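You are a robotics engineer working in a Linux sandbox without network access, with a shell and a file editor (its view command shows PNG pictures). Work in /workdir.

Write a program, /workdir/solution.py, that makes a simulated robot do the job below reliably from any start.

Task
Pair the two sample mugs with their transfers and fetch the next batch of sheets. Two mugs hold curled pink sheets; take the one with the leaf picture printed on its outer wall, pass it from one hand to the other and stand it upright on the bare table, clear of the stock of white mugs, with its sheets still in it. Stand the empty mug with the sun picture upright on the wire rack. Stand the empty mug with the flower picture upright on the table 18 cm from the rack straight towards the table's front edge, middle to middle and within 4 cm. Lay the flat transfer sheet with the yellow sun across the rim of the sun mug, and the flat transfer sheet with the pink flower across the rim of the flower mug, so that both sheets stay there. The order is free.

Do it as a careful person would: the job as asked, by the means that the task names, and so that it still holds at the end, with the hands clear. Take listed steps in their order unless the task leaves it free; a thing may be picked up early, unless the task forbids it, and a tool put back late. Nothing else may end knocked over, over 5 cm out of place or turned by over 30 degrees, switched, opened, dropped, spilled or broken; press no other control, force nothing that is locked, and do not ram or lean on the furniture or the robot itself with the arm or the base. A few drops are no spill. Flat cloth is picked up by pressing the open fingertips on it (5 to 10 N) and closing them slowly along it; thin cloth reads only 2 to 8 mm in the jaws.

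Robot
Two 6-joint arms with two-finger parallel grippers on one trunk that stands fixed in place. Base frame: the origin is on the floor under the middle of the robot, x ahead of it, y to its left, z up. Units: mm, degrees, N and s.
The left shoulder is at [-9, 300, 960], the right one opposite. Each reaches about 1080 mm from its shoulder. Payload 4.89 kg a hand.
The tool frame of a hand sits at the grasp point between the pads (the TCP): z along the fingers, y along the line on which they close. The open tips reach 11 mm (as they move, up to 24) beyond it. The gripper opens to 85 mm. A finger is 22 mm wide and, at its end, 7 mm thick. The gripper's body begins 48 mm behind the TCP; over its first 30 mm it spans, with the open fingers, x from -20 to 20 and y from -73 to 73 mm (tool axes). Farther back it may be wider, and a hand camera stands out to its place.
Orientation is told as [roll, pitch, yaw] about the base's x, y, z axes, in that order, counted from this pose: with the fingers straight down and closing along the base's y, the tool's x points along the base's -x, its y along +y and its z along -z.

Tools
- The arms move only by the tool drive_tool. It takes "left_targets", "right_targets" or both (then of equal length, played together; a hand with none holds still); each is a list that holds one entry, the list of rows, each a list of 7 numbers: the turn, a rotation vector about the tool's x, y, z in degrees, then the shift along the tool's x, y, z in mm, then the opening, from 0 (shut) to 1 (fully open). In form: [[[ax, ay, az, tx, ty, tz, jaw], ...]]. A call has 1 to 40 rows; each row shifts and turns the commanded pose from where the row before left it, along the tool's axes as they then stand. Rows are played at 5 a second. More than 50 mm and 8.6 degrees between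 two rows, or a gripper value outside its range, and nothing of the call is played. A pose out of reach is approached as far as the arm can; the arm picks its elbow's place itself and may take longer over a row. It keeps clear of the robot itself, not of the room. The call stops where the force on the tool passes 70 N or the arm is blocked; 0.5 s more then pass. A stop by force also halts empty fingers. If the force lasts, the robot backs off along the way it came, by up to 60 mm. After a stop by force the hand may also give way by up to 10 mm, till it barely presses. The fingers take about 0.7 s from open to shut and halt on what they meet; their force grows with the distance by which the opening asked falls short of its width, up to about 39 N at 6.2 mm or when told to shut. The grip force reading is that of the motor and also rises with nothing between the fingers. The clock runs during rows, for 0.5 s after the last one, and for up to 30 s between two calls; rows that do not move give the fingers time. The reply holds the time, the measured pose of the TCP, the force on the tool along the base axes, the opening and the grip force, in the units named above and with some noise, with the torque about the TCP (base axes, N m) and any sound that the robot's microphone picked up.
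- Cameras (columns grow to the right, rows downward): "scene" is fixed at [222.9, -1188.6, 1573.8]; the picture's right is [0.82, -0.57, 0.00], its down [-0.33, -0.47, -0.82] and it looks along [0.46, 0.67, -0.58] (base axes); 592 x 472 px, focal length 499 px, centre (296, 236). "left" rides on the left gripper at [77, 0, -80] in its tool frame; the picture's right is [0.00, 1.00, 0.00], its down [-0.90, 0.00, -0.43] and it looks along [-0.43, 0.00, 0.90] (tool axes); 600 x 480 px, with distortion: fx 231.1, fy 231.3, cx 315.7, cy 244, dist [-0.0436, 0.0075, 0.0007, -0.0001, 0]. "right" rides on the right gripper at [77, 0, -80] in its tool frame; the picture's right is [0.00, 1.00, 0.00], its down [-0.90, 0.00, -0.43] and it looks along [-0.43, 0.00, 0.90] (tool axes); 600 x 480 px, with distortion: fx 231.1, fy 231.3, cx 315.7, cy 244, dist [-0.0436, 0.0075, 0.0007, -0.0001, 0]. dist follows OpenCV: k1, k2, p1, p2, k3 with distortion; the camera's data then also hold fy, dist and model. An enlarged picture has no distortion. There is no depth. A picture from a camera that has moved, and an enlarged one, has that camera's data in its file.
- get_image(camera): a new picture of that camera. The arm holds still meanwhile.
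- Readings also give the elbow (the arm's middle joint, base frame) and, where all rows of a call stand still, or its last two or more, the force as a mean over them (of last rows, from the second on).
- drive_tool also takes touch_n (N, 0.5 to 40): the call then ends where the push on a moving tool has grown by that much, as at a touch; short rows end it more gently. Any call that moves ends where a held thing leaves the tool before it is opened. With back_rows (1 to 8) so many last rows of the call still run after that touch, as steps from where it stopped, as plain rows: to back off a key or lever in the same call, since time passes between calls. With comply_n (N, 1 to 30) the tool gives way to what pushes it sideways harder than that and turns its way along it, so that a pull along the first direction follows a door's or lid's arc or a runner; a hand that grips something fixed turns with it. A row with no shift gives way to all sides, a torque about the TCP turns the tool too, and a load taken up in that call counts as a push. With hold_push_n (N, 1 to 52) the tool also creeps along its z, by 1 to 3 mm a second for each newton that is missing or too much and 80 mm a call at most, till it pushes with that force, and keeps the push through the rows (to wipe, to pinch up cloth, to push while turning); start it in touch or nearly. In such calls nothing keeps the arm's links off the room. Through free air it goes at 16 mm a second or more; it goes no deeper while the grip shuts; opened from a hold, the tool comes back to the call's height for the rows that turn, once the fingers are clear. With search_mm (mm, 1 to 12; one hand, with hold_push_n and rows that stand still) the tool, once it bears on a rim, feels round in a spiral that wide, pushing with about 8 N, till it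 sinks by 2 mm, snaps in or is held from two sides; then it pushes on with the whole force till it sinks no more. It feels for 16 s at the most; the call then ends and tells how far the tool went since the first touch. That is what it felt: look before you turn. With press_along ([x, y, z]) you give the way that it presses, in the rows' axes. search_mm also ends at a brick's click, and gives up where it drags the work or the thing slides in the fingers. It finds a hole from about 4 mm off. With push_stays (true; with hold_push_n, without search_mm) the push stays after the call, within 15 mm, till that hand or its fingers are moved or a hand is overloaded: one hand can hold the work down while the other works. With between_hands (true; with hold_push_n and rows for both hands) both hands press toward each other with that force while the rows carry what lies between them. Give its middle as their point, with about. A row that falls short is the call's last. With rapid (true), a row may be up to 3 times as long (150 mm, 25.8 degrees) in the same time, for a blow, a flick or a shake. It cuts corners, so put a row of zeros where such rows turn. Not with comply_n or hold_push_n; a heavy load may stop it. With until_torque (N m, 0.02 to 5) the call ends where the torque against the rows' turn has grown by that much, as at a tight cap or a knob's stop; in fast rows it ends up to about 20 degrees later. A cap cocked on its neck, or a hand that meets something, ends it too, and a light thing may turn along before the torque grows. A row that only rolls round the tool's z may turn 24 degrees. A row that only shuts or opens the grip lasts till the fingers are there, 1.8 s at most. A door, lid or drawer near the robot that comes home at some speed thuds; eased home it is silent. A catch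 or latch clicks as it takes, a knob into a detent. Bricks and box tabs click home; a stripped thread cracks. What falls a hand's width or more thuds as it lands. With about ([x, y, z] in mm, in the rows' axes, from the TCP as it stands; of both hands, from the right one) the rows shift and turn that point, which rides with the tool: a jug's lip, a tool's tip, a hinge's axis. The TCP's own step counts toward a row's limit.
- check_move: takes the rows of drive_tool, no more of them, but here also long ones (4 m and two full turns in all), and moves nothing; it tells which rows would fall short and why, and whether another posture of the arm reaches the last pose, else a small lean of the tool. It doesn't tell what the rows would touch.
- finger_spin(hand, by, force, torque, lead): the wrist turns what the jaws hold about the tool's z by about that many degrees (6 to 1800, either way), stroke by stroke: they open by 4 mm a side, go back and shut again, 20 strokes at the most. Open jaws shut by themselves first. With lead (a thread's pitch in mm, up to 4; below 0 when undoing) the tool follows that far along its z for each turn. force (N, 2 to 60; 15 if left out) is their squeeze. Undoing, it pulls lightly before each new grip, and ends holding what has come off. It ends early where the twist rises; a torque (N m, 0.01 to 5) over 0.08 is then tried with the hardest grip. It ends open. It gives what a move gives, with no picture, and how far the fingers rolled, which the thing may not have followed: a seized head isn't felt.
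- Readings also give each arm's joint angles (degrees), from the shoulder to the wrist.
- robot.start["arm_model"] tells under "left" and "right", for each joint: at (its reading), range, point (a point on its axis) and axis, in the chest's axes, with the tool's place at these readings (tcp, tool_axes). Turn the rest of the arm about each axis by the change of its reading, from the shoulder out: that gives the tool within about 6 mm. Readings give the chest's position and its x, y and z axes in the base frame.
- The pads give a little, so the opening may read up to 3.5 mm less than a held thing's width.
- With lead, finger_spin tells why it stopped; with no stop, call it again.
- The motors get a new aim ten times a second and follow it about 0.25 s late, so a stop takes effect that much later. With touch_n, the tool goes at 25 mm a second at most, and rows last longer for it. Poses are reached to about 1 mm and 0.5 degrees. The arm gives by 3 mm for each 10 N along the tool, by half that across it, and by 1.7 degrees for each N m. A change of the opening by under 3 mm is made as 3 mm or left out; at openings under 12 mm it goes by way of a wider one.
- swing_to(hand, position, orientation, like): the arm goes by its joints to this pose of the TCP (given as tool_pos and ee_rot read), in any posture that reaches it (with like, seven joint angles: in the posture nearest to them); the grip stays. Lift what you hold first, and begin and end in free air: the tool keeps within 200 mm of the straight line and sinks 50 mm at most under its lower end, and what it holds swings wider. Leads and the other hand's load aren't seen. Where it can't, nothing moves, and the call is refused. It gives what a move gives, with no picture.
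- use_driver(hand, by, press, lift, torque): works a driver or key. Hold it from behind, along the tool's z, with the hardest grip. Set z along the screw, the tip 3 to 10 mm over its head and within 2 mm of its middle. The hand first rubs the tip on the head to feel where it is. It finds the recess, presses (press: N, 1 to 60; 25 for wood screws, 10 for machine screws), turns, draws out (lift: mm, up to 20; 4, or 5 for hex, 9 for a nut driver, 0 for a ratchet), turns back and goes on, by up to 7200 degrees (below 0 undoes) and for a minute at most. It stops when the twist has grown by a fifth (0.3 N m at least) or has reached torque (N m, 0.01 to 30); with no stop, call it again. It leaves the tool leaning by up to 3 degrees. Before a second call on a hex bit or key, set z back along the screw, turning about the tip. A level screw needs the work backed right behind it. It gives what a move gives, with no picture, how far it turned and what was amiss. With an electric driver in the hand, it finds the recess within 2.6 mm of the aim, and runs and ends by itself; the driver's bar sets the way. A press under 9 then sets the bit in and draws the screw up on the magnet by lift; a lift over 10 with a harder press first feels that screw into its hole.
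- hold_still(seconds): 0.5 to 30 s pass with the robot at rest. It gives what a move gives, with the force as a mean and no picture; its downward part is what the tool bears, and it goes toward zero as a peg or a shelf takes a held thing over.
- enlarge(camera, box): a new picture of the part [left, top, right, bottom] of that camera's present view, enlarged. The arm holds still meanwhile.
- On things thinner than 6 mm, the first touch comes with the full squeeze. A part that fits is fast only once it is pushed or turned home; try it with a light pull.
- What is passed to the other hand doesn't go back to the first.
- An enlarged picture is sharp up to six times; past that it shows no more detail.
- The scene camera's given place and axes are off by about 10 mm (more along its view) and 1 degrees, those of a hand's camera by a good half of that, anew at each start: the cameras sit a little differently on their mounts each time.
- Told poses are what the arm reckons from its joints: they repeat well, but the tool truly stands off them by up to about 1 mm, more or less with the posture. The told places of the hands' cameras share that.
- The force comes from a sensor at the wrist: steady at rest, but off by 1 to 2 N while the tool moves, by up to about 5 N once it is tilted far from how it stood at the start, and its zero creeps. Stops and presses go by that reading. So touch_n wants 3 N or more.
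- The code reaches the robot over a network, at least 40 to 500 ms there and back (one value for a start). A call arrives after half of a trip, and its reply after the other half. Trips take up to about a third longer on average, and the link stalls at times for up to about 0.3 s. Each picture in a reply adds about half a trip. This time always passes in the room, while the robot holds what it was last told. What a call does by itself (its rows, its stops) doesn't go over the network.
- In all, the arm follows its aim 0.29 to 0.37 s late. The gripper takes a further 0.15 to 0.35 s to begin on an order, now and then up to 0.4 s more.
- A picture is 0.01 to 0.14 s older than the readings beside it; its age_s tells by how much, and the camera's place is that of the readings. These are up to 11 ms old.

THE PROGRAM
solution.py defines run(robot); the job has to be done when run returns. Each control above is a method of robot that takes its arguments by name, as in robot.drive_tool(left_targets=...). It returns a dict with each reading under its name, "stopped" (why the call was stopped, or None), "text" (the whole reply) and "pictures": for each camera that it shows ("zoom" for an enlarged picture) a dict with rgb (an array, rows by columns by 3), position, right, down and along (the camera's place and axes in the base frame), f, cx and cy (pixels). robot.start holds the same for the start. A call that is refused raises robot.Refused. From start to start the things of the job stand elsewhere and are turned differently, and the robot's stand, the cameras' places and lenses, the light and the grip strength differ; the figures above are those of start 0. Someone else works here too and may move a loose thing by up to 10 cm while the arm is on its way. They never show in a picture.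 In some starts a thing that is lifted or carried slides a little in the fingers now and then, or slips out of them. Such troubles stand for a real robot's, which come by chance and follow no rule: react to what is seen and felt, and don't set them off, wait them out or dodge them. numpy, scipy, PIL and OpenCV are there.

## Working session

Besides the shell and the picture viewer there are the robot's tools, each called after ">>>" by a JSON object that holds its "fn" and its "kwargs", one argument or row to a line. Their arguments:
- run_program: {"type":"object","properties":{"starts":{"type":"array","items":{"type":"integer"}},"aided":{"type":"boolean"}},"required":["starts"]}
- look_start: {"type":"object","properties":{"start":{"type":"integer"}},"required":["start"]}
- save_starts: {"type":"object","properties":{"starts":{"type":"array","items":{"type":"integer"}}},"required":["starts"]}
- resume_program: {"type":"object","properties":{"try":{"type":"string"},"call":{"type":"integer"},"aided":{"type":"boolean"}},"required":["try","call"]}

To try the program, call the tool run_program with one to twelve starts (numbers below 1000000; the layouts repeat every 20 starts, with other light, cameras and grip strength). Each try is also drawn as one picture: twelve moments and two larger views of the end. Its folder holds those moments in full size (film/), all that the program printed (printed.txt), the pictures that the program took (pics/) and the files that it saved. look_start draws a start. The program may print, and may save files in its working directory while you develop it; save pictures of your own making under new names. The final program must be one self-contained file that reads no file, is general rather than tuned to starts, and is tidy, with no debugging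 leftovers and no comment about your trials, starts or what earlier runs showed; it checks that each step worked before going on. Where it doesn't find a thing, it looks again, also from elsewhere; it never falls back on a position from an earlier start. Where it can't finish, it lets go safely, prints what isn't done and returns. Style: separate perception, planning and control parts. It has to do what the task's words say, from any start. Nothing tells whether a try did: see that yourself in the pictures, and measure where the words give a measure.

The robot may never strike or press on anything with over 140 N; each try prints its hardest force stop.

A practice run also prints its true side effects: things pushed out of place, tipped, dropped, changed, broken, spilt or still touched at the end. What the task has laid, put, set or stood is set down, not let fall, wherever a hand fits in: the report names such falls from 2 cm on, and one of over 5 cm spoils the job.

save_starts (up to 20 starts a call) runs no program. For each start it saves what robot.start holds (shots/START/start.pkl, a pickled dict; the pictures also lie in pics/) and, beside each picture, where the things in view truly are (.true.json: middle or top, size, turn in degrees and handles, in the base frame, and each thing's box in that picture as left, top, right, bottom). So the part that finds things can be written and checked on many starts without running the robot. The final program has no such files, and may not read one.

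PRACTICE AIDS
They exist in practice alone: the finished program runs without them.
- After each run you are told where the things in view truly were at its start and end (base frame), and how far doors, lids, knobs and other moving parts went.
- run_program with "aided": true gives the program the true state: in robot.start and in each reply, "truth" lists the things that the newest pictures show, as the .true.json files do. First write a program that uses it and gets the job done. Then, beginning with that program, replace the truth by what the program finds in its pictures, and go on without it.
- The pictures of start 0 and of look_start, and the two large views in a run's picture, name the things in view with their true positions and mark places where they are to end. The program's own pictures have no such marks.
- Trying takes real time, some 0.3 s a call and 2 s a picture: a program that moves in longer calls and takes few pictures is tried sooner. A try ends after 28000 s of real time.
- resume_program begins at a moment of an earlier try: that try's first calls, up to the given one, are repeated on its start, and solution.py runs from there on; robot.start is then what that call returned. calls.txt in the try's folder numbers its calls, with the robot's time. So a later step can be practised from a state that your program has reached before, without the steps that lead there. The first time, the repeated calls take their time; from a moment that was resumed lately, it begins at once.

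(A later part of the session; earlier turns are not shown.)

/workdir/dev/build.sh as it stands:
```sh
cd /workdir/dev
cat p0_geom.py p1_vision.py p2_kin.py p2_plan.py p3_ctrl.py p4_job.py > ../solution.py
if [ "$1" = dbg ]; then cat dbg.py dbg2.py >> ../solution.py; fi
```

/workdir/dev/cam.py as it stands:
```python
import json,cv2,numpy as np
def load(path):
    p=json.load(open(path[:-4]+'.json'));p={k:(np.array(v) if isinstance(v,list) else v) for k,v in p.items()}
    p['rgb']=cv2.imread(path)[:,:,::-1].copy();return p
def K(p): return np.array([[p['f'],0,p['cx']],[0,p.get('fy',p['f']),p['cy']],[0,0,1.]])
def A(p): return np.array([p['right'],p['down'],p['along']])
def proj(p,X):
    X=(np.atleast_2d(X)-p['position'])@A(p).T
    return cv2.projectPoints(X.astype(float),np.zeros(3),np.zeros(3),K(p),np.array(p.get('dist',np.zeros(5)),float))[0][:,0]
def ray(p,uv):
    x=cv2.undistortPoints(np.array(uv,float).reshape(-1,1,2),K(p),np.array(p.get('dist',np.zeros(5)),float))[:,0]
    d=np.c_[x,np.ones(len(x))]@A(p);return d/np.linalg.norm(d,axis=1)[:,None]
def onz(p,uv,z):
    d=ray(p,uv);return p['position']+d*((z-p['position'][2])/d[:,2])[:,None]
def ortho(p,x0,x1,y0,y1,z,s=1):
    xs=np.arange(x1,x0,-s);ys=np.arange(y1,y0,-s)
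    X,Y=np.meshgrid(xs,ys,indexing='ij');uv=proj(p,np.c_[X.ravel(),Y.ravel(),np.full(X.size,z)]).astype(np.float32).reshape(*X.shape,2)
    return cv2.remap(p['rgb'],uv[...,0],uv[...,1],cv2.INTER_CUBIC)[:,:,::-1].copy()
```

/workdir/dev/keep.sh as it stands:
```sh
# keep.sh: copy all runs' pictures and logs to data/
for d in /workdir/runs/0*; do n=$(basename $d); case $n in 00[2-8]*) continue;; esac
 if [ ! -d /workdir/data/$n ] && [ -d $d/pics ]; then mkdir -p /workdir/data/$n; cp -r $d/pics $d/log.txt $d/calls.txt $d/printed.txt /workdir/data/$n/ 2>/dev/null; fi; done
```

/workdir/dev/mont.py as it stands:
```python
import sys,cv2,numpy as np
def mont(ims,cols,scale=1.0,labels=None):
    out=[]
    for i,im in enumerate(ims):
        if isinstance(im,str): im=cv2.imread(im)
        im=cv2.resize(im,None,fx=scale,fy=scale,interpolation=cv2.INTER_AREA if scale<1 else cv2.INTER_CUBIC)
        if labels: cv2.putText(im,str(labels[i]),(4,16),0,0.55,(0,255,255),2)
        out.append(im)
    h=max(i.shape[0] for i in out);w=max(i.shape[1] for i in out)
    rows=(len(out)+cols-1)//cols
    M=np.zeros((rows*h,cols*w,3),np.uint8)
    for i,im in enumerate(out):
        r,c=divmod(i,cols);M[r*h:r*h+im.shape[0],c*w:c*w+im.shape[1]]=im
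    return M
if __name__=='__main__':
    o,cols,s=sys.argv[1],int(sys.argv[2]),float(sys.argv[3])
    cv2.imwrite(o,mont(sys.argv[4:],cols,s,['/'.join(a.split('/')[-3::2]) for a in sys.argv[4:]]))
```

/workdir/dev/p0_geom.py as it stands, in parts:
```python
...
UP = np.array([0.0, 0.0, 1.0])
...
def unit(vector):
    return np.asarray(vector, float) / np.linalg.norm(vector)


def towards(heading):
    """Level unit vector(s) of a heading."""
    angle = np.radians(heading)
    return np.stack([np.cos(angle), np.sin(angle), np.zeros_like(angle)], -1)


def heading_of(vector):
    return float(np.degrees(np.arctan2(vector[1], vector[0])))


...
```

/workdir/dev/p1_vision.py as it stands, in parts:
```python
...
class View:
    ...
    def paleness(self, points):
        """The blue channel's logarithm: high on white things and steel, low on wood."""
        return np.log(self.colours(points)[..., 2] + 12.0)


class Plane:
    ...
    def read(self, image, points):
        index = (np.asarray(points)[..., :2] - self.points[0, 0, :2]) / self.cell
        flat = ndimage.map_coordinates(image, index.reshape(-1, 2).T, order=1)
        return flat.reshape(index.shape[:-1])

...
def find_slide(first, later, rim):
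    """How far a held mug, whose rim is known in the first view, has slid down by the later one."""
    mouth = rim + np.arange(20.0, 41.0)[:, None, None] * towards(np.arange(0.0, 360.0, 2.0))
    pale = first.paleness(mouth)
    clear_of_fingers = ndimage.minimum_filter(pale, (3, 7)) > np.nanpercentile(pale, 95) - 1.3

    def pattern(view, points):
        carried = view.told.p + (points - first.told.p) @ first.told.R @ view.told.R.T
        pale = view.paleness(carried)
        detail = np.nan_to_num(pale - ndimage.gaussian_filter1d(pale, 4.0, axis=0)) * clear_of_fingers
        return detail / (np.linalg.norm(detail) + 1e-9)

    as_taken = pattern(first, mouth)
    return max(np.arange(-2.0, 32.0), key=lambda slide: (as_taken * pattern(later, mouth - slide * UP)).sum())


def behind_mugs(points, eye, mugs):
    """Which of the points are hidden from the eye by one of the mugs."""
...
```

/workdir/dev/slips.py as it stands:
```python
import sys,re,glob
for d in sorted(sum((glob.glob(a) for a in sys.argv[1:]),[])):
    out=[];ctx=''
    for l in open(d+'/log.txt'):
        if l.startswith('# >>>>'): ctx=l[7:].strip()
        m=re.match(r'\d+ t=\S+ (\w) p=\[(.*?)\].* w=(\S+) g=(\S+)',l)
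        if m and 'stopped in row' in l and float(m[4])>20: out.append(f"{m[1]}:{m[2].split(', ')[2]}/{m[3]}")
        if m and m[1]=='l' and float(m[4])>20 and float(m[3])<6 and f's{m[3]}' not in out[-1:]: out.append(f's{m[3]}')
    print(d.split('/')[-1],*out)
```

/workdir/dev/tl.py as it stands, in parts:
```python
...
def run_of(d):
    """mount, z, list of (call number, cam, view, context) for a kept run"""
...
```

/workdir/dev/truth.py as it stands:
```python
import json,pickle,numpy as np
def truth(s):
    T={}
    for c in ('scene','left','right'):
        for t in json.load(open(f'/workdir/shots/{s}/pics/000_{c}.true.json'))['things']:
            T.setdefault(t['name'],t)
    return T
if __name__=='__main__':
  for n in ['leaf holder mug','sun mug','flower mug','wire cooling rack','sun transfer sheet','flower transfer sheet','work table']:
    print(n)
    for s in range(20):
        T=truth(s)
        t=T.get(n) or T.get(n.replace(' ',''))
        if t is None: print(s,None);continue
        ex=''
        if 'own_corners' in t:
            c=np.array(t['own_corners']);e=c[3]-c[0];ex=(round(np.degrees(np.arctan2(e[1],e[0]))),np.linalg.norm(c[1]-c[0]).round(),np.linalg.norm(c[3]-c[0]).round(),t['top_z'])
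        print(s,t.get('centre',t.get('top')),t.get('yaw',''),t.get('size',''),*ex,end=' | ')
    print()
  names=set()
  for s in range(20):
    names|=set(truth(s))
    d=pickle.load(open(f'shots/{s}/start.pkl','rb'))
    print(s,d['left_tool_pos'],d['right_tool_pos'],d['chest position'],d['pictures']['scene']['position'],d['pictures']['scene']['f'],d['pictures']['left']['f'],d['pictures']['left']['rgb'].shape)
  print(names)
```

>>> {"fn": "run_program", "kwargs": {
  "starts": [278,299,1000]
}}

```text
start 278: the program ran to its end; ended at 351 s after 160 calls; force stops 0; side effects: none; picture: runs/015_start278/film.png
truly, at the start (base frame, mm): leaf holder mug middle [806.0, -775.0, 903.0], turned 128.0 degrees; work table top [686.0, 355.0, 760.0], turned -90.0 degrees; sun mug middle [647.0, -310.0, 808.0], turned 0.0 degrees; cooling rack top [750.0, 87.0, 780.0], turned -90.0 degrees; sun transfer sheet middle [470.0, -300.0, 760.0], its own corners [[419.0, -261.0, 760.0], [428.0, -349.0, 760.0], [521.0, -339.0, 760.0], [512.0, -251.0, 760.0]], 100% lying open; flower mug middle [847.0, -310.0, 808.0], turned 0.0 degrees; flower transfer sheet middle [460.0, -160.0, 760.0], its own corners [[420.0, -110.0, 760.0], [407.0, -197.0, 760.0], [500.0, -210.0, 760.0], [513.0, -123.0, 760.0]], 100% lying open; blank mug middle [592.0, -443.0, 808.0], turned 45.0 degrees; blank mug middle [510.0, -457.0, 808.0], turned 44.0 degrees; blank mug middle [648.0, -600.0, 903.0], turned -45.0 degrees; blank mug middle [675.0, -429.0, 808.0], turned 39.0 degrees; wire cooling rack middle [750.0, 87.0, 770.0], turned -90.0 degrees; blank mug middle [584.0, -525.0, 808.0], turned 44.0 degrees; blank mug middle [643.0, -536.0, 808.0], turned -128.0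 degrees; blank mug middle [482.0, -561.0, 808.0], turned -53.0 degrees; blank mug middle [803.0, -524.0, 903.0], turned -60.0 degrees
truly, at the end (base frame, mm): leaf holder mug middle [737.0, 388.0, 808.0], turned -46.0 degrees; work table top [686.0, 355.0, 760.0], turned -90.0 degrees; sun mug middle [766.0, 86.0, 828.0], turned 1.0 degrees; cooling rack top [750.0, 87.0, 780.0], turned -90.0 degrees; sun transfer sheet middle [746.0, 87.0, 876.0], its own corners [[684.0, 101.0, 875.0], [727.0, 25.0, 875.0], [809.0, 72.0, 875.0], [765.0, 148.0, 875.0]], 100% lying open; flower mug middle [588.0, 87.0, 808.0], turned 0.0 degrees; flower transfer sheet middle [569.0, 88.0, 856.0], its own corners [[505.0, 93.0, 854.0], [560.0, 24.0, 855.0], [633.0, 83.0, 855.0], [578.0, 152.0, 855.0]], 100% lying open; leaf transfer sheet middle [709.0, 412.0, 814.0], its own corners [[699.0, 376.0, 767.0], [740.0, 433.0, 767.0], [742.0, 432.0, 861.0], [700.0, 375.0, 861.0]], 7% lying open; blank mug middle [510.0, -457.0, 808.0], turned 44.0 degrees; leaf transfer sheet middle [714.0, 410.0, 814.0], its own corners [[700.0, 376.0, 767.0], [748.0, 428.0, 767.0], [749.0, 427.0, 861.0], [700.0, 375.0, 861.0]], 6% lying open; hills transfer sheet middle [719.0, 405.0, 814.0], its own corners [[709.0, 369.0, 767.0], [749.0, 427.0, 767.0], [751.0, 426.0, 861.0], [711.0, 367.0, 861.0]], 8% lying open; blank mug middle [592.0, -443.0, 808.0], turned 45.0 degrees; blank mug middle [675.0, -429.0, 808.0], turned 39.0 degrees; blank mug middle [584.0, -525.0, 808.0], turned 44.0 degrees; blank mug middle [482.0, -561.0, 808.0], turned -53.0 degrees; blank mug middle [643.0, -536.0, 808.0], turned -128.0 degrees
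truly, parts that move: tape roll turns from 0 (shut) to 360 (open) degrees: 3.3 at the start, 3.3 to 3.3 on the way, 3.3 at the end; brown gift box lid turns from 0 (shut) to 125 (open) degrees: -0 at the start, -0 to -0 on the way, -0 at the end
The job is done.

start 299: the program ran to its end; ended at 338 s after 162 calls; force stops 0; side effects: none; picture: runs/015_start299/film.png
truly, at the start (base frame, mm): leaf holder mug middle [856.0, -825.0, 903.0], turned 128.0 degrees; work table top [736.0, 305.0, 760.0], turned -90.0 degrees; sun mug middle [685.0, -330.0, 808.0], turned 75.0 degrees; cooling rack top [789.0, -155.0, 780.0], turned -90.0 degrees; sun transfer sheet middle [520.0, -350.0, 760.0], its own corners [[469.0, -311.0, 760.0], [478.0, -399.0, 760.0], [571.0, -389.0, 760.0], [562.0, -301.0, 760.0]], 100% lying open; flower mug middle [897.0, -360.0, 808.0], turned 0.0 degrees; flower transfer sheet middle [510.0, -210.0, 760.0], its own corners [[470.0, -160.0, 760.0], [457.0, -247.0, 760.0], [550.0, -260.0, 760.0], [563.0, -173.0, 760.0]], 100% lying open; blank mug middle [534.0, -696.0, 808.0], turned -49.0 degrees; blank mug middle [524.0, -781.0, 808.0], turned -138.0 degrees; blank mug middle [532.0, -611.0, 808.0], turned -53.0 degrees; blank mug middle [513.0, -865.0, 808.0], turned -121.0 degrees; tape strip middle [633.0, -776.0, 934.0], its own corners [[619.0, -753.0, 932.0], [610.0, -761.0, 932.0], [646.0, -799.0, 937.0], [654.0, -791.0, 937.0]], 100% lying open; blank mug middle [601.0, -652.0, 808.0], turned 118.0 degrees; wire cooling rack middle [789.0, -155.0, 770.0], turned -90.0 degrees; tape strip middle [665.0, -811.0, 951.0], its own corners [[655.0, -791.0, 937.0], [646.0, -799.0, 937.0], [675.0,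 -830.0, 966.0], [684.0, -822.0, 966.0]], 100% lying open; blank mug middle [630.0, -763.0, 808.0], turned -45.0 degrees
truly, at the end (base frame, mm): leaf holder mug middle [843.0, 145.0, 808.0], turned -64.0 degrees; work table top [736.0, 305.0, 760.0], turned -90.0 degrees; sun mug middle [805.0, -154.0, 828.0], turned 5.0 degrees; cooling rack top [789.0, -155.0, 780.0], turned -90.0 degrees; sun transfer sheet middle [785.0, -154.0, 876.0], its own corners [[724.0, -133.0, 874.0], [760.0, -214.0, 875.0], [846.0, -176.0, 875.0], [810.0, -95.0, 875.0]], 100% lying open; flower mug middle [625.0, -154.0, 808.0], turned 0.0 degrees; flower transfer sheet middle [605.0, -152.0, 856.0], its own corners [[543.0, -134.0, 854.0], [583.0, -213.0, 855.0], [666.0, -171.0, 855.0], [627.0, -92.0, 855.0]], 100% lying open; blank mug middle [560.0, -507.0, 808.0], turned 44.0 degrees; blank mug middle [642.0, -493.0, 808.0], turned 45.0 degrees; temperature dial middle [699.0, 703.0, 856.0], turned to -0.0 degrees (shut -55.0, open 55.0); blank mug middle [725.0, -479.0, 808.0], turned 39.0 degrees; wire cooling rack middle [789.0, -155.0, 770.0], turned -90.0 degrees; blank mug middle [532.0, -611.0, 808.0], turned -53.0 degrees; blank mug middle [634.0, -575.0, 808.0], turned 44.0 degrees; leaf transfer sheet middle [824.0, 176.0, 814.0], its own corners [[804.0, 145.0, 767.0], [860.0, 186.0, 767.0], [861.0, 186.0, 861.0], [803.0, 145.0, 861.0]], 6% lying open; leaf transfer sheet middle [829.0, 173.0, 814.0], its own corners [[804.0, 145.0, 767.0], [867.0, 178.0, 767.0], [867.0, 178.0, 861.0], [804.0, 144.0, 861.0]], 6% lying open
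truly, parts that move: temperature dial turns from -55 (shut) to 55 (open) degrees: -0 at the start, -0 to -0 on the way, -0 at the end; tape roll turns from 0 (shut) to 360 (open) degrees: 3.3 at the start, 3.3 to 3.3 on the way, 3.3 at the end; brown gift box lid turns from 0 (shut) to 125 (open) degrees: -0 at the start, -0 to -0 on the way, -0 at the end
The job is done.

start 1000: the program ran to its end; ended at 347 s after 162 calls; force stops 0; side effects: none; picture: runs/015_start1000/film.png
truly, at the start (base frame, mm): leaf holder mug middle [806.0, -875.0, 903.0], turned 128.0 degrees; work table top [686.0, 255.0, 760.0], turned -90.0 degrees; sun mug middle [647.0, -410.0, 808.0], turned 0.0 degrees; cooling rack top [750.0, -161.0, 780.0], turned -90.0 degrees; sun transfer sheet middle [470.0, -400.0, 760.0], its own corners [[419.0, -361.0, 760.0], [428.0, -449.0, 760.0], [521.0, -439.0, 760.0], [512.0, -351.0, 760.0]], 100% lying open; flower mug middle [860.0, -397.0, 808.0], turned -23.0 degrees; flower transfer sheet middle [460.0, -260.0, 760.0], its own corners [[420.0, -210.0, 760.0], [407.0, -297.0, 760.0], [500.0, -310.0, 760.0], [513.0, -223.0, 760.0]], 100% lying open; wire cooling rack middle [750.0, -161.0, 770.0], turned -90.0 degrees; blank mug middle [484.0, -746.0, 808.0], turned -49.0 degrees; blank mug middle [474.0, -831.0, 808.0], turned -138.0 degrees; tape strip middle [582.0, -826.0, 934.0], its own corners [[569.0, -803.0, 932.0], [560.0, -811.0, 932.0], [595.0, -849.0, 937.0], [604.0, -841.0, 937.0]], 100% lying open; blank mug middle [463.0, -915.0, 808.0], turned -121.0 degrees; blank mug middle [482.0, -661.0, 808.0], turned -53.0 degrees
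truly, at the end (base frame, mm): leaf holder mug middle [800.0, 126.0, 808.0], turned -57.0 degrees; work table top [686.0, 255.0, 760.0], turned -90.0 degrees; sun mug middle [765.0, -163.0, 828.0], turned 1.0 degrees; cooling rack top [750.0, -161.0, 780.0], turned -90.0 degrees; sun transfer sheet middle [746.0, -162.0, 876.0], its own corners [[685.0, -141.0, 874.0], [720.0, -221.0, 875.0], [806.0, -184.0, 875.0], [771.0, -103.0, 875.0]], 100% lying open; flower mug middle [586.0, -168.0, 808.0], turned -23.0 degrees; flower transfer sheet middle [568.0, -160.0, 856.0], its own corners [[507.0, -139.0, 854.0], [542.0, -219.0, 855.0], [628.0, -181.0, 855.0], [593.0, -101.0, 855.0]], 100% lying open; temperature dial middle [649.0, 653.0, 856.0], turned to -0.0 degrees (shut -55.0, open 55.0); wire cooling rack middle [750.0, -161.0, 770.0], turned -90.0 degrees; blank mug middle [510.0, -557.0, 808.0], turned 44.0 degrees; blank mug middle [592.0, -543.0, 808.0], turned 45.0 degrees; blank mug middle [675.0, -530.0, 808.0], turned 39.0 degrees; mug press middle [715.0, 727.0, 827.0], turned -90.0 degrees; leaf transfer sheet middle [778.0, 155.0, 814.0], its own corners [[760.0, 122.0, 767.0], [812.0, 169.0, 767.0], [814.0, 168.0, 861.0], [761.0, 121.0, 861.0]], 6% lying open; leaf transfer sheet middle [783.0, 152.0, 814.0], its own corners [[761.0, 122.0, 767.0], [819.0, 162.0, 767.0], [820.0, 161.0, 861.0], [761.0, 121.0, 861.0]], 6% lying open; hills transfer sheet middle [785.0, 146.0, 814.0], its own corners [[769.0, 113.0, 767.0], [820.0, 161.0, 767.0], [821.0, 161.0, 861.0], [770.0, 112.0, 861.0]], 6% lying open
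truly, parts that move: temperature dial turns from -55 (shut) to 55 (open) degrees: -0 at the start, -0 to -0 on the way, -0 at the end; tape roll turns from 0 (shut) to 360 (open) degrees: 3.3 at the start, 3.3 to 3.3 on the way, 3.3 at the end; brown gift box lid turns from 0 (shut) to 125 (open) degrees: -0 at the start, -0 to -0 on the way, -0 at the end
The job is done.
```

```bash
cd /workdir && bash dev/keep.sh; for d in data/015*; do echo $d $(grep "# find_slide" $d/log.txt | cut -d' ' -f3) $(grep -c '!!!!' $d/log.txt); done; python3 dev/slips.py 'data/015*'; python3 dev/mont.py v/a.png 1 1 runs/015_start299/film.png; ls runs/015_start299/film
```

```text
data/015_start1000 0.0 0.0 -1.0 -1.0 0.0 0.0 0
data/015_start278 0.0 0.0 0.0 -1.0 0.0 0.0 0
data/015_start299 0.0 0.0 12.0 12.0 0.0 0.0 0
015_start1000 l:798.7/79.7 r:869.3/5.8 r:847.4/6.1 s1.3
015_start278 l:797.8/77.9 r:867.4/6.1 r:848.7/6.1 s1.7
015_start299 l:790.8/78.1 r:866.7/5.9 r:856.8/5.9 s1.1
00_0s.png
01_23s.png
02_58s.png
03_80s.png
04_100s.png
05_124s.png
06_141s.png
07_169s.png
08_207s.png
09_244s.png
10_288s.png
11_338s.png
```

View /workdir/runs/015_start299/film.png

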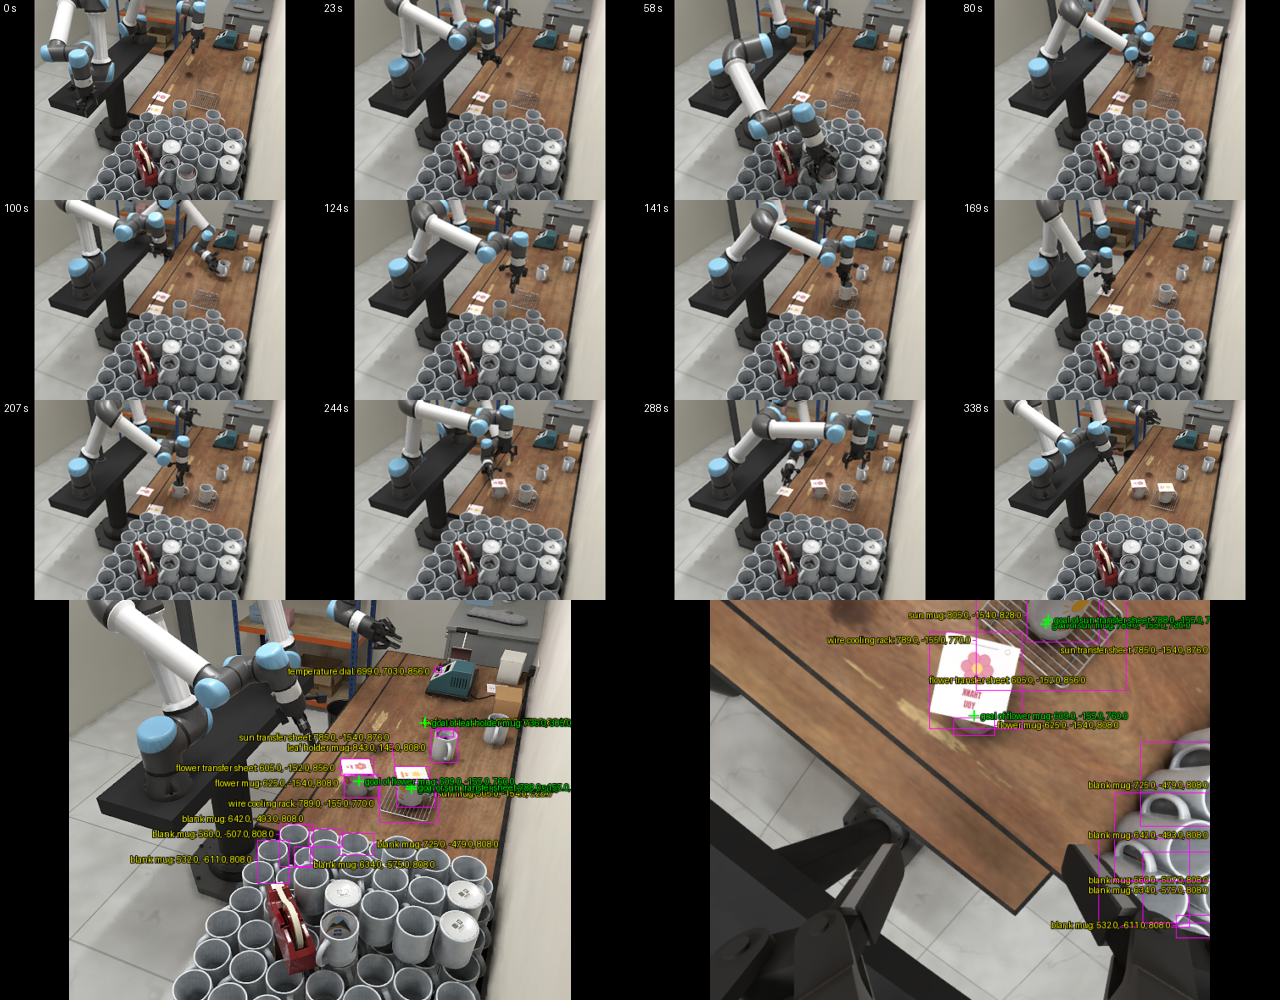

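```bash
cd /workdir/dev && cat > t_9.py <<'E'
from tl import *
ims=[]
for d in sorted(glob.glob('/workdir/data/015*')):
    z,vs=run_of(d)
    m=[v for v in vs if v.ctx in('lift_leaf_mug','hand_over')][1:]
    for v in m: v.masked=False
    first=m[0];rim=first.tool.p+12*UP
    mouth = rim + np.arange(20.0, 41.0)[:, None, None] * towards(np.arange(0.0, 360.0, 2.0))
    pale = first.paleness(mouth)
    cl = ndimage.minimum_filter(pale, (3, 7)) > np.nanpercentile(pale, 95) - 1.3
    def pattern(view, points):
        carried = view.told.p + (points - first.told.p) @ first.told.R @ view.told.R.T
        pale = view.paleness(carried)
        detail = np.nan_to_num(pale - ndimage.gaussian_filter1d(pale, 4.0, axis=0)) * cl
        return detail / (np.linalg.norm(detail) + 1e-9)
    ref=pattern(first,mouth);fw=towards(heading_of(first.tool.R[:,2]))
    print(d,cl.mean())
    for v in m[1:]:
        S=np.array([[(ref*pattern(v,mouth-s*UP+a*fw)).sum() for s in range(-2,25)] for a in range(-10,11)])
        i,j=np.unravel_index(S.argmax(),S.shape);print('  1d',S[10].argmax()-2,S[10].max().round(2),' 2d fw',i-10,'slide',j-2,S.max().round(2))
    if '299' in d: ims=[m[0].file,m[3].file,m[4].file]
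cv2.imwrite('/workdir/v/a.png',mont(ims,3,0.9))
E
python3 t_9.py
```

```text
/workdir/data/015_start1000 0.7034391534391534
  1d 0 0.98  2d fw 0 slide 0 0.98
  1d 0 0.93  2d fw 0 slide 0 0.93
  1d -1 0.87  2d fw 0 slide -1 0.87
  1d -1 0.86  2d fw 0 slide -1 0.86
/workdir/data/015_start278 0.7047619047619048
  1d 0 0.98  2d fw 0 slide 0 0.98
  1d 0 0.91  2d fw 0 slide 0 0.91
  1d 0 0.8  2d fw 0 slide 0 0.8
  1d 0 0.79  2d fw 0 slide 0 0.79
/workdir/data/015_start299 0.6941798941798942
  1d 0 0.95  2d fw 0 slide 0 0.95
  1d 0 0.84  2d fw 0 slide 0 0.84
  1d 11 0.34  2d fw -2 slide 8 0.68
  1d 11 0.33  2d fw -2 slide 7 0.66
```

View /workdir/v/a.png

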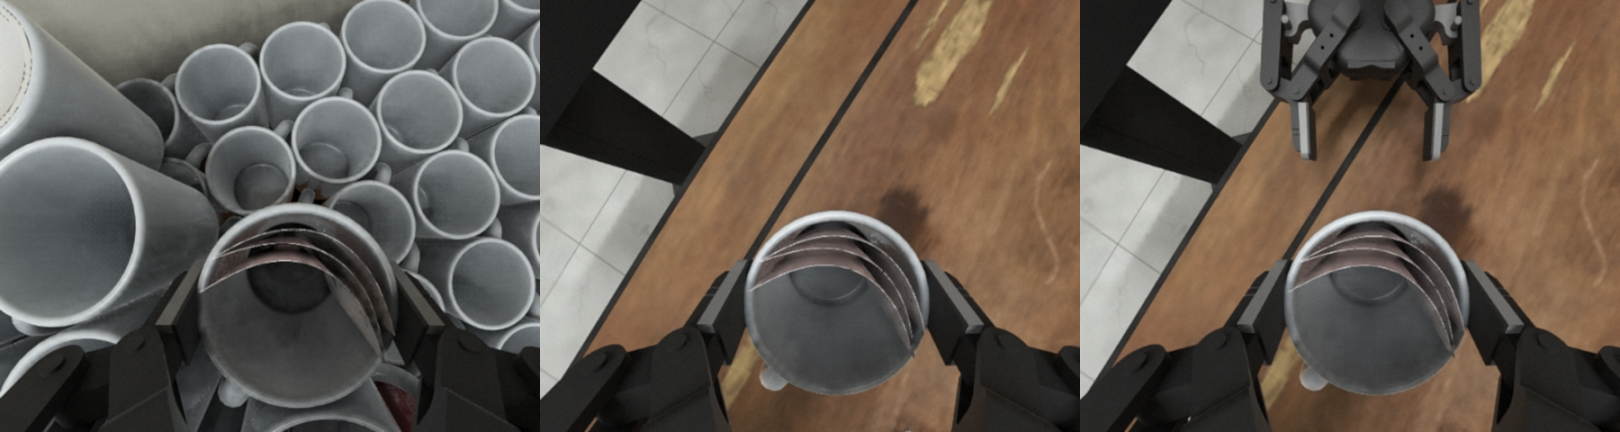

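```bash
cd /workdir/dev && python3 - <<'E'
def sub(f,a,b):
    s=open(f).read();assert s.count(a)==1,(f,a,s.count(a));open(f,'w').write(s.replace(a,b))
sub('p1_vision.py','''    as_taken = pattern(first, mouth)
    return max(np.arange(-2.0, 32.0), key=lambda slide: (as_taken * pattern(later, mouth - slide * UP)).sum())
''','''    as_taken = pattern(first, mouth)
    along_pads = unit(np.cross(UP, first.told.R[:, 0]))
    shifts = [along * along_pads - down * UP for along in range(-6, 7) for down in range(-2, 32)]
    return -max(shifts, key=lambda shift: (as_taken * pattern(later, mouth + shift)).sum())[2]
''')
E
python3 t_10.py | tail -1; cd .. && bash dev/build.sh dbg
```

```text
[np.float64(20.0), np.float64(20.0), np.float64(-0.0), np.float64(-0.0), np.float64(-0.0), np.float64(-0.0), np.float64(3.0), np.float64(3.0), np.float64(3.0), np.float64(3.0), np.float64(3.0)] 2.2878081798553467
```

>>> {"fn": "run_program", "kwargs": {
  "starts": [2000,2021,2042,2063,2084,2105,2127,2149,2171,2193,2216,2238]
}}

```text
start 2000: the program ran to its end; ended at 370 s after 162 calls; force stops 0; side effects: none; picture: runs/016_start2000/film.png
truly, at the start (base frame, mm): leaf holder mug middle [806.0, -875.0, 903.0], turned 128.0 degrees; work table top [686.0, 255.0, 760.0], turned -90.0 degrees; sun mug middle [647.0, -410.0, 808.0], turned 0.0 degrees; cooling rack top [750.0, -161.0, 780.0], turned -90.0 degrees; sun transfer sheet middle [470.0, -400.0, 760.0], its own corners [[419.0, -361.0, 760.0], [428.0, -449.0, 760.0], [521.0, -439.0, 760.0], [512.0, -351.0, 760.0]], 100% lying open; flower mug middle [860.0, -397.0, 808.0], turned -23.0 degrees; flower transfer sheet middle [460.0, -260.0, 760.0], its own corners [[420.0, -210.0, 760.0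], [407.0, -297.0, 760.0], [500.0, -310.0, 760.0], [513.0, -223.0, 760.0]], 100% lying open; blank mug middle [484.0, -746.0, 808.0], turned -49.0 degrees; blank mug middle [474.0, -831.0, 808.0], turned -138.0 degrees; wire cooling rack middle [750.0, -161.0, 770.0], turned -90.0 degrees; blank mug middle [463.0, -915.0, 808.0], turned -121.0 degrees; blank mug middle [482.0, -661.0, 808.0], turned -53.0 degrees; tape strip middle [582.0, -826.0, 934.0], its own corners [[569.0, -803.0, 932.0], [560.0, -811.0, 932.0], [595.0, -849.0, 937.0], [604.0, -841.0, 937.0]], 100% lying open; blank mug middle [481.0, -992.0, 808.0], turned -128.0 degrees; blank mug middle [551.0, -702.0, 808.0], turned 118.0 degrees; blank mug middle [510.0, -557.0, 808.0], turned 44.0 degrees
truly, at the end (base frame, mm): leaf holder mug middle [796.0, 125.0, 808.0], turned -58.0 degrees; work table top [686.0, 255.0, 760.0], turned -90.0 degrees; sun mug middle [767.0, -162.0, 828.0], turned 1.0 degrees; cooling rack top [750.0, -161.0, 780.0], turned -90.0 degrees; sun transfer sheet middle [747.0, -161.0, 876.0], its own corners [[687.0, -139.0, 875.0], [722.0, -220.0, 875.0], [808.0, -182.0, 875.0], [772.0, -101.0, 875.0]], 100% lying open; flower mug middle [587.0, -168.0, 808.0], turned -23.0 degrees; flower transfer sheet middle [568.0, -160.0, 856.0], its own corners [[507.0, -139.0, 854.0], [543.0, -219.0, 855.0], [629.0, -180.0, 855.0], [592.0, -100.0, 855.0]], 100% lying open; wire cooling rack middle [750.0, -161.0, 770.0], turned -90.0 degrees; blank mug middle [510.0, -557.0, 808.0], turned 44.0 degrees; blank mug middle [592.0, -543.0, 808.0], turned 45.0 degrees; blank mug middle [675.0, -530.0, 808.0], turned 39.0 degrees; mug press middle [715.0, 727.0, 827.0], turned -90.0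 degrees; leaf transfer sheet middle [774.0, 154.0, 814.0], its own corners [[756.0, 120.0, 767.0], [809.0, 167.0, 767.0], [809.0, 167.0, 861.0], [757.0, 120.0, 861.0]], 6% lying open; leaf transfer sheet middle [779.0, 151.0, 814.0], its own corners [[757.0, 120.0, 767.0], [816.0, 160.0, 767.0], [816.0, 159.0, 861.0], [757.0, 120.0, 861.0]], 6% lying open; hills transfer sheet middle [782.0, 145.0, 814.0], its own corners [[765.0, 111.0, 767.0], [816.0, 159.0, 767.0], [817.0, 159.0, 861.0], [766.0, 110.0, 861.0]], 5% lying open; blank mug middle [733.0, -552.0, 808.0], turned -131.0 degrees
truly, parts that move: tape roll turns from 0 (shut) to 360 (open) degrees: 3.3 at the start, 3.3 to 3.3 on the way, 3.3 at the end; brown gift box lid turns from 0 (shut) to 125 (open) degrees: -0 at the start, -0 to -0 on the way, -0 at the end
The job is done.

start 2021: the program ran to its end; ended at 462 s after 223 calls; force stops 0; side effects: none; picture: runs/016_start2021/film.png
truly, at the start (base frame, mm): leaf holder mug middle [806.0, -825.0, 903.0], turned 128.0 degrees; work table top [686.0, 305.0, 760.0], turned -90.0 degrees; sun mug middle [647.0, -360.0, 808.0], turned 0.0 degrees; cooling rack top [745.0, -132.0, 780.0], turned -90.0 degrees; sun transfer sheet middle [470.0, -350.0, 760.0], its own corners [[419.0, -311.0, 760.0], [428.0, -399.0, 760.0], [521.0, -389.0, 760.0], [512.0, -301.0, 760.0]], 100% lying open; flower mug middle [837.0, -373.0, 808.0], turned 8.0 degrees; flower transfer sheet middle [460.0, -210.0, 760.0], its own corners [[420.0, -160.0, 760.0], [407.0, -247.0, 760.0], [500.0, -260.0, 760.0], [513.0, -173.0, 760.0]], 100% lying open; wire cooling rack middle [745.0, -132.0, 770.0], turned -90.0 degrees; blank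 mug middle [474.0, -781.0, 808.0], turned -138.0 degrees; blank mug middle [463.0, -865.0, 808.0], turned -121.0 degrees; blank mug middle [484.0, -696.0, 808.0], turned -49.0 degrees; blank mug middle [482.0, -611.0, 808.0], turned -53.0 degrees; tape strip middle [583.0, -776.0, 934.0], its own corners [[569.0, -753.0, 932.0], [560.0, -761.0, 932.0], [596.0, -799.0, 937.0], [604.0, -791.0, 937.0]], 100% lying open; blank mug middle [481.0, -942.0, 808.0], turned -128.0 degrees; tape strip middle [615.0, -811.0, 951.0], its own corners [[605.0, -791.0, 937.0], [596.0, -799.0, 937.0], [625.0, -830.0, 966.0], [634.0, -822.0, 966.0]], 100% lying open; blank mug middle [569.0, -857.0, 808.0], turned -30.0 degrees
truly, at the end (base frame, mm): leaf holder mug middle [793.0, 167.0, 808.0], turned -59.0 degrees; work table top [686.0, 305.0, 760.0], turned -90.0 degrees; sun mug middle [761.0, -132.0, 828.0], turned 2.0 degrees; cooling rack top [745.0, -132.0, 780.0], turned -90.0 degrees; sun transfer sheet middle [741.0, -131.0, 876.0], its own corners [[681.0, -109.0, 874.0], [715.0, -190.0, 875.0], [802.0, -153.0, 875.0], [767.0, -72.0, 875.0]], 100% lying open; flower mug middle [580.0, -131.0, 808.0], turned 4.0 degrees; flower transfer sheet middle [559.0, -130.0, 856.0], its own corners [[499.0, -109.0, 854.0], [534.0, -190.0, 855.0], [620.0, -152.0, 855.0], [585.0, -71.0, 855.0]], 100% lying open; blank mug middle [510.0, -507.0, 808.0], turned 44.0 degrees; blank mug middle [592.0, -493.0, 808.0], turned 45.0 degrees; blank mug middle [675.0, -479.0, 808.0], turned 39.0 degrees; temperature dial middle [649.0, 703.0, 856.0], turned to -0.0 degrees (shut -55.0, open 55.0); wire cooling rack middle [745.0, -132.0, 770.0], turned -90.0 degrees; leaf transfer sheet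 middle [771.0, 196.0, 815.0], its own corners [[753.0, 164.0, 767.0], [805.0, 210.0, 767.0], [807.0, 208.0, 861.0], [754.0, 162.0, 861.0]], 7% lying open; leaf transfer sheet middle [776.0, 193.0, 814.0], its own corners [[753.0, 163.0, 767.0], [812.0, 202.0, 767.0], [814.0, 201.0, 861.0], [754.0, 162.0, 861.0]], 7% lying open; blank mug middle [584.0, -575.0, 808.0], turned 44.0 degrees; blank mug middle [482.0, -611.0, 808.0], turned -53.0 degrees
truly, parts that move: tape roll turns from 0 (shut) to 360 (open) degrees: 3.3 at the start, 3.3 to 3.3 on the way, 3.3 at the end; brown gift box lid turns from 0 (shut) to 125 (open) degrees: -0 at the start, -0 to -0 on the way, -0 at the end; temperature dial turns from -55 (shut) to 55 (open) degrees: -0 at the start, -0 to -0 on the way, -0 at the end
Looking again: the mug has slid in the fingers.
Looking again: the mug has slid in the fingers.
The job is done.

start 2042: the program ran to its end; ended at 365 s after 160 calls; force stops 0; side effects: none; picture: runs/016_start2042/film.png
truly, at the start (base frame, mm): leaf holder mug middle [806.0, -825.0, 903.0], turned 128.0 degrees; work table top [686.0, 305.0, 760.0], turned -90.0 degrees; sun mug middle [647.0, -360.0, 808.0], turned 0.0 degrees; cooling rack top [761.0, -26.0, 780.0], turned -90.0 degrees; sun transfer sheet middle [470.0, -350.0, 760.0], its own corners [[419.0, -311.0, 760.0], [428.0, -399.0, 760.0], [521.0, -389.0, 760.0], [512.0, -301.0, 760.0]], 100% lying open; flower mug middle [858.0, -351.0, 808.0], turned -18.0 degrees; flower transfer sheet middle [460.0, -210.0, 760.0], its own corners [[420.0, -160.0, 760.0], [407.0, -247.0, 760.0], [500.0, -260.0, 760.0], [513.0, -173.0, 760.0]], 100% lying open; wire cooling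 rack middle [761.0, -26.0, 770.0], turned -90.0 degrees; blank mug middle [474.0, -781.0, 808.0], turned -138.0 degrees; blank mug middle [484.0, -696.0, 808.0], turned -49.0 degrees; blank mug middle [463.0, -865.0, 808.0], turned -121.0 degrees; blank mug middle [482.0, -611.0, 808.0], turned -53.0 degrees; tape strip middle [582.0, -776.0, 934.0], its own corners [[569.0, -753.0, 932.0], [560.0, -761.0, 932.0], [596.0, -799.0, 937.0], [604.0, -791.0, 937.0]], 100% lying open; blank mug middle [481.0, -942.0, 808.0], turned -128.0 degrees; blank mug middle [551.0, -652.0, 808.0], turned 118.0 degrees; blank mug middle [569.0, -858.0, 808.0], turned -30.0 degrees
truly, at the end (base frame, mm): leaf holder mug middle [757.0, 245.0, 808.0], turned -57.0 degrees; work table top [686.0, 305.0, 760.0], turned -90.0 degrees; sun mug middle [776.0, -28.0, 828.0], turned 0.0 degrees; cooling rack top [761.0, -26.0, 780.0], turned -90.0 degrees; sun transfer sheet middle [756.0, -27.0, 876.0], its own corners [[695.0, -6.0, 875.0], [731.0, -86.0, 875.0], [817.0, -48.0, 875.0], [781.0, 33.0, 875.0]], 100% lying open; flower mug middle [596.0, -32.0, 808.0], turned -18.0 degrees; flower transfer sheet middle [577.0, -26.0, 856.0], its own corners [[515.0, -11.0, 854.0], [558.0, -87.0, 855.0], [640.0, -41.0, 855.0], [596.0, 35.0, 855.0]], 100% lying open; blank mug middle [510.0, -507.0, 808.0], turned 44.0 degrees; leaf transfer sheet middle [734.0, 274.0, 814.0], its own corners [[717.0, 240.0, 767.0], [768.0, 288.0, 767.0], [769.0, 288.0, 861.0], [717.0, 240.0, 861.0]], 5% lying open; blank mug middle [592.0, -493.0, 808.0], turned 45.0 degrees; leaf transfer sheet middle [739.0, 271.0, 814.0], its own corners [[717.0, 240.0, 767.0], [775.0, 281.0, 767.0], [776.0, 281.0, 861.0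], [718.0, 240.0, 861.0]], 6% lying open; hills transfer sheet middle [742.0, 265.0, 814.0], its own corners [[726.0, 231.0, 767.0], [776.0, 281.0, 767.0], [777.0, 280.0, 861.0], [727.0, 230.0, 861.0]], 5% lying open; blank mug middle [675.0, -480.0, 808.0], turned 39.0 degrees; blank mug middle [584.0, -575.0, 808.0], turned 44.0 degrees; blank mug middle [482.0, -611.0, 808.0], turned -53.0 degrees; blank mug middle [733.0, -502.0, 808.0], turned -131.0 degrees
truly, parts that move: tape roll turns from 0 (shut) to 360 (open) degrees: 3.3 at the start, 3.3 to 3.3 on the way, 3.3 at the end; brown gift box lid turns from 0 (shut) to 125 (open) degrees: -0 at the start, -0 to -0 on the way, -0 at the end
The job is done.

start 2063: the program ran to its end; ended at 362 s after 160 calls; force stops 0; side effects: none; picture: runs/016_start2063/film.png
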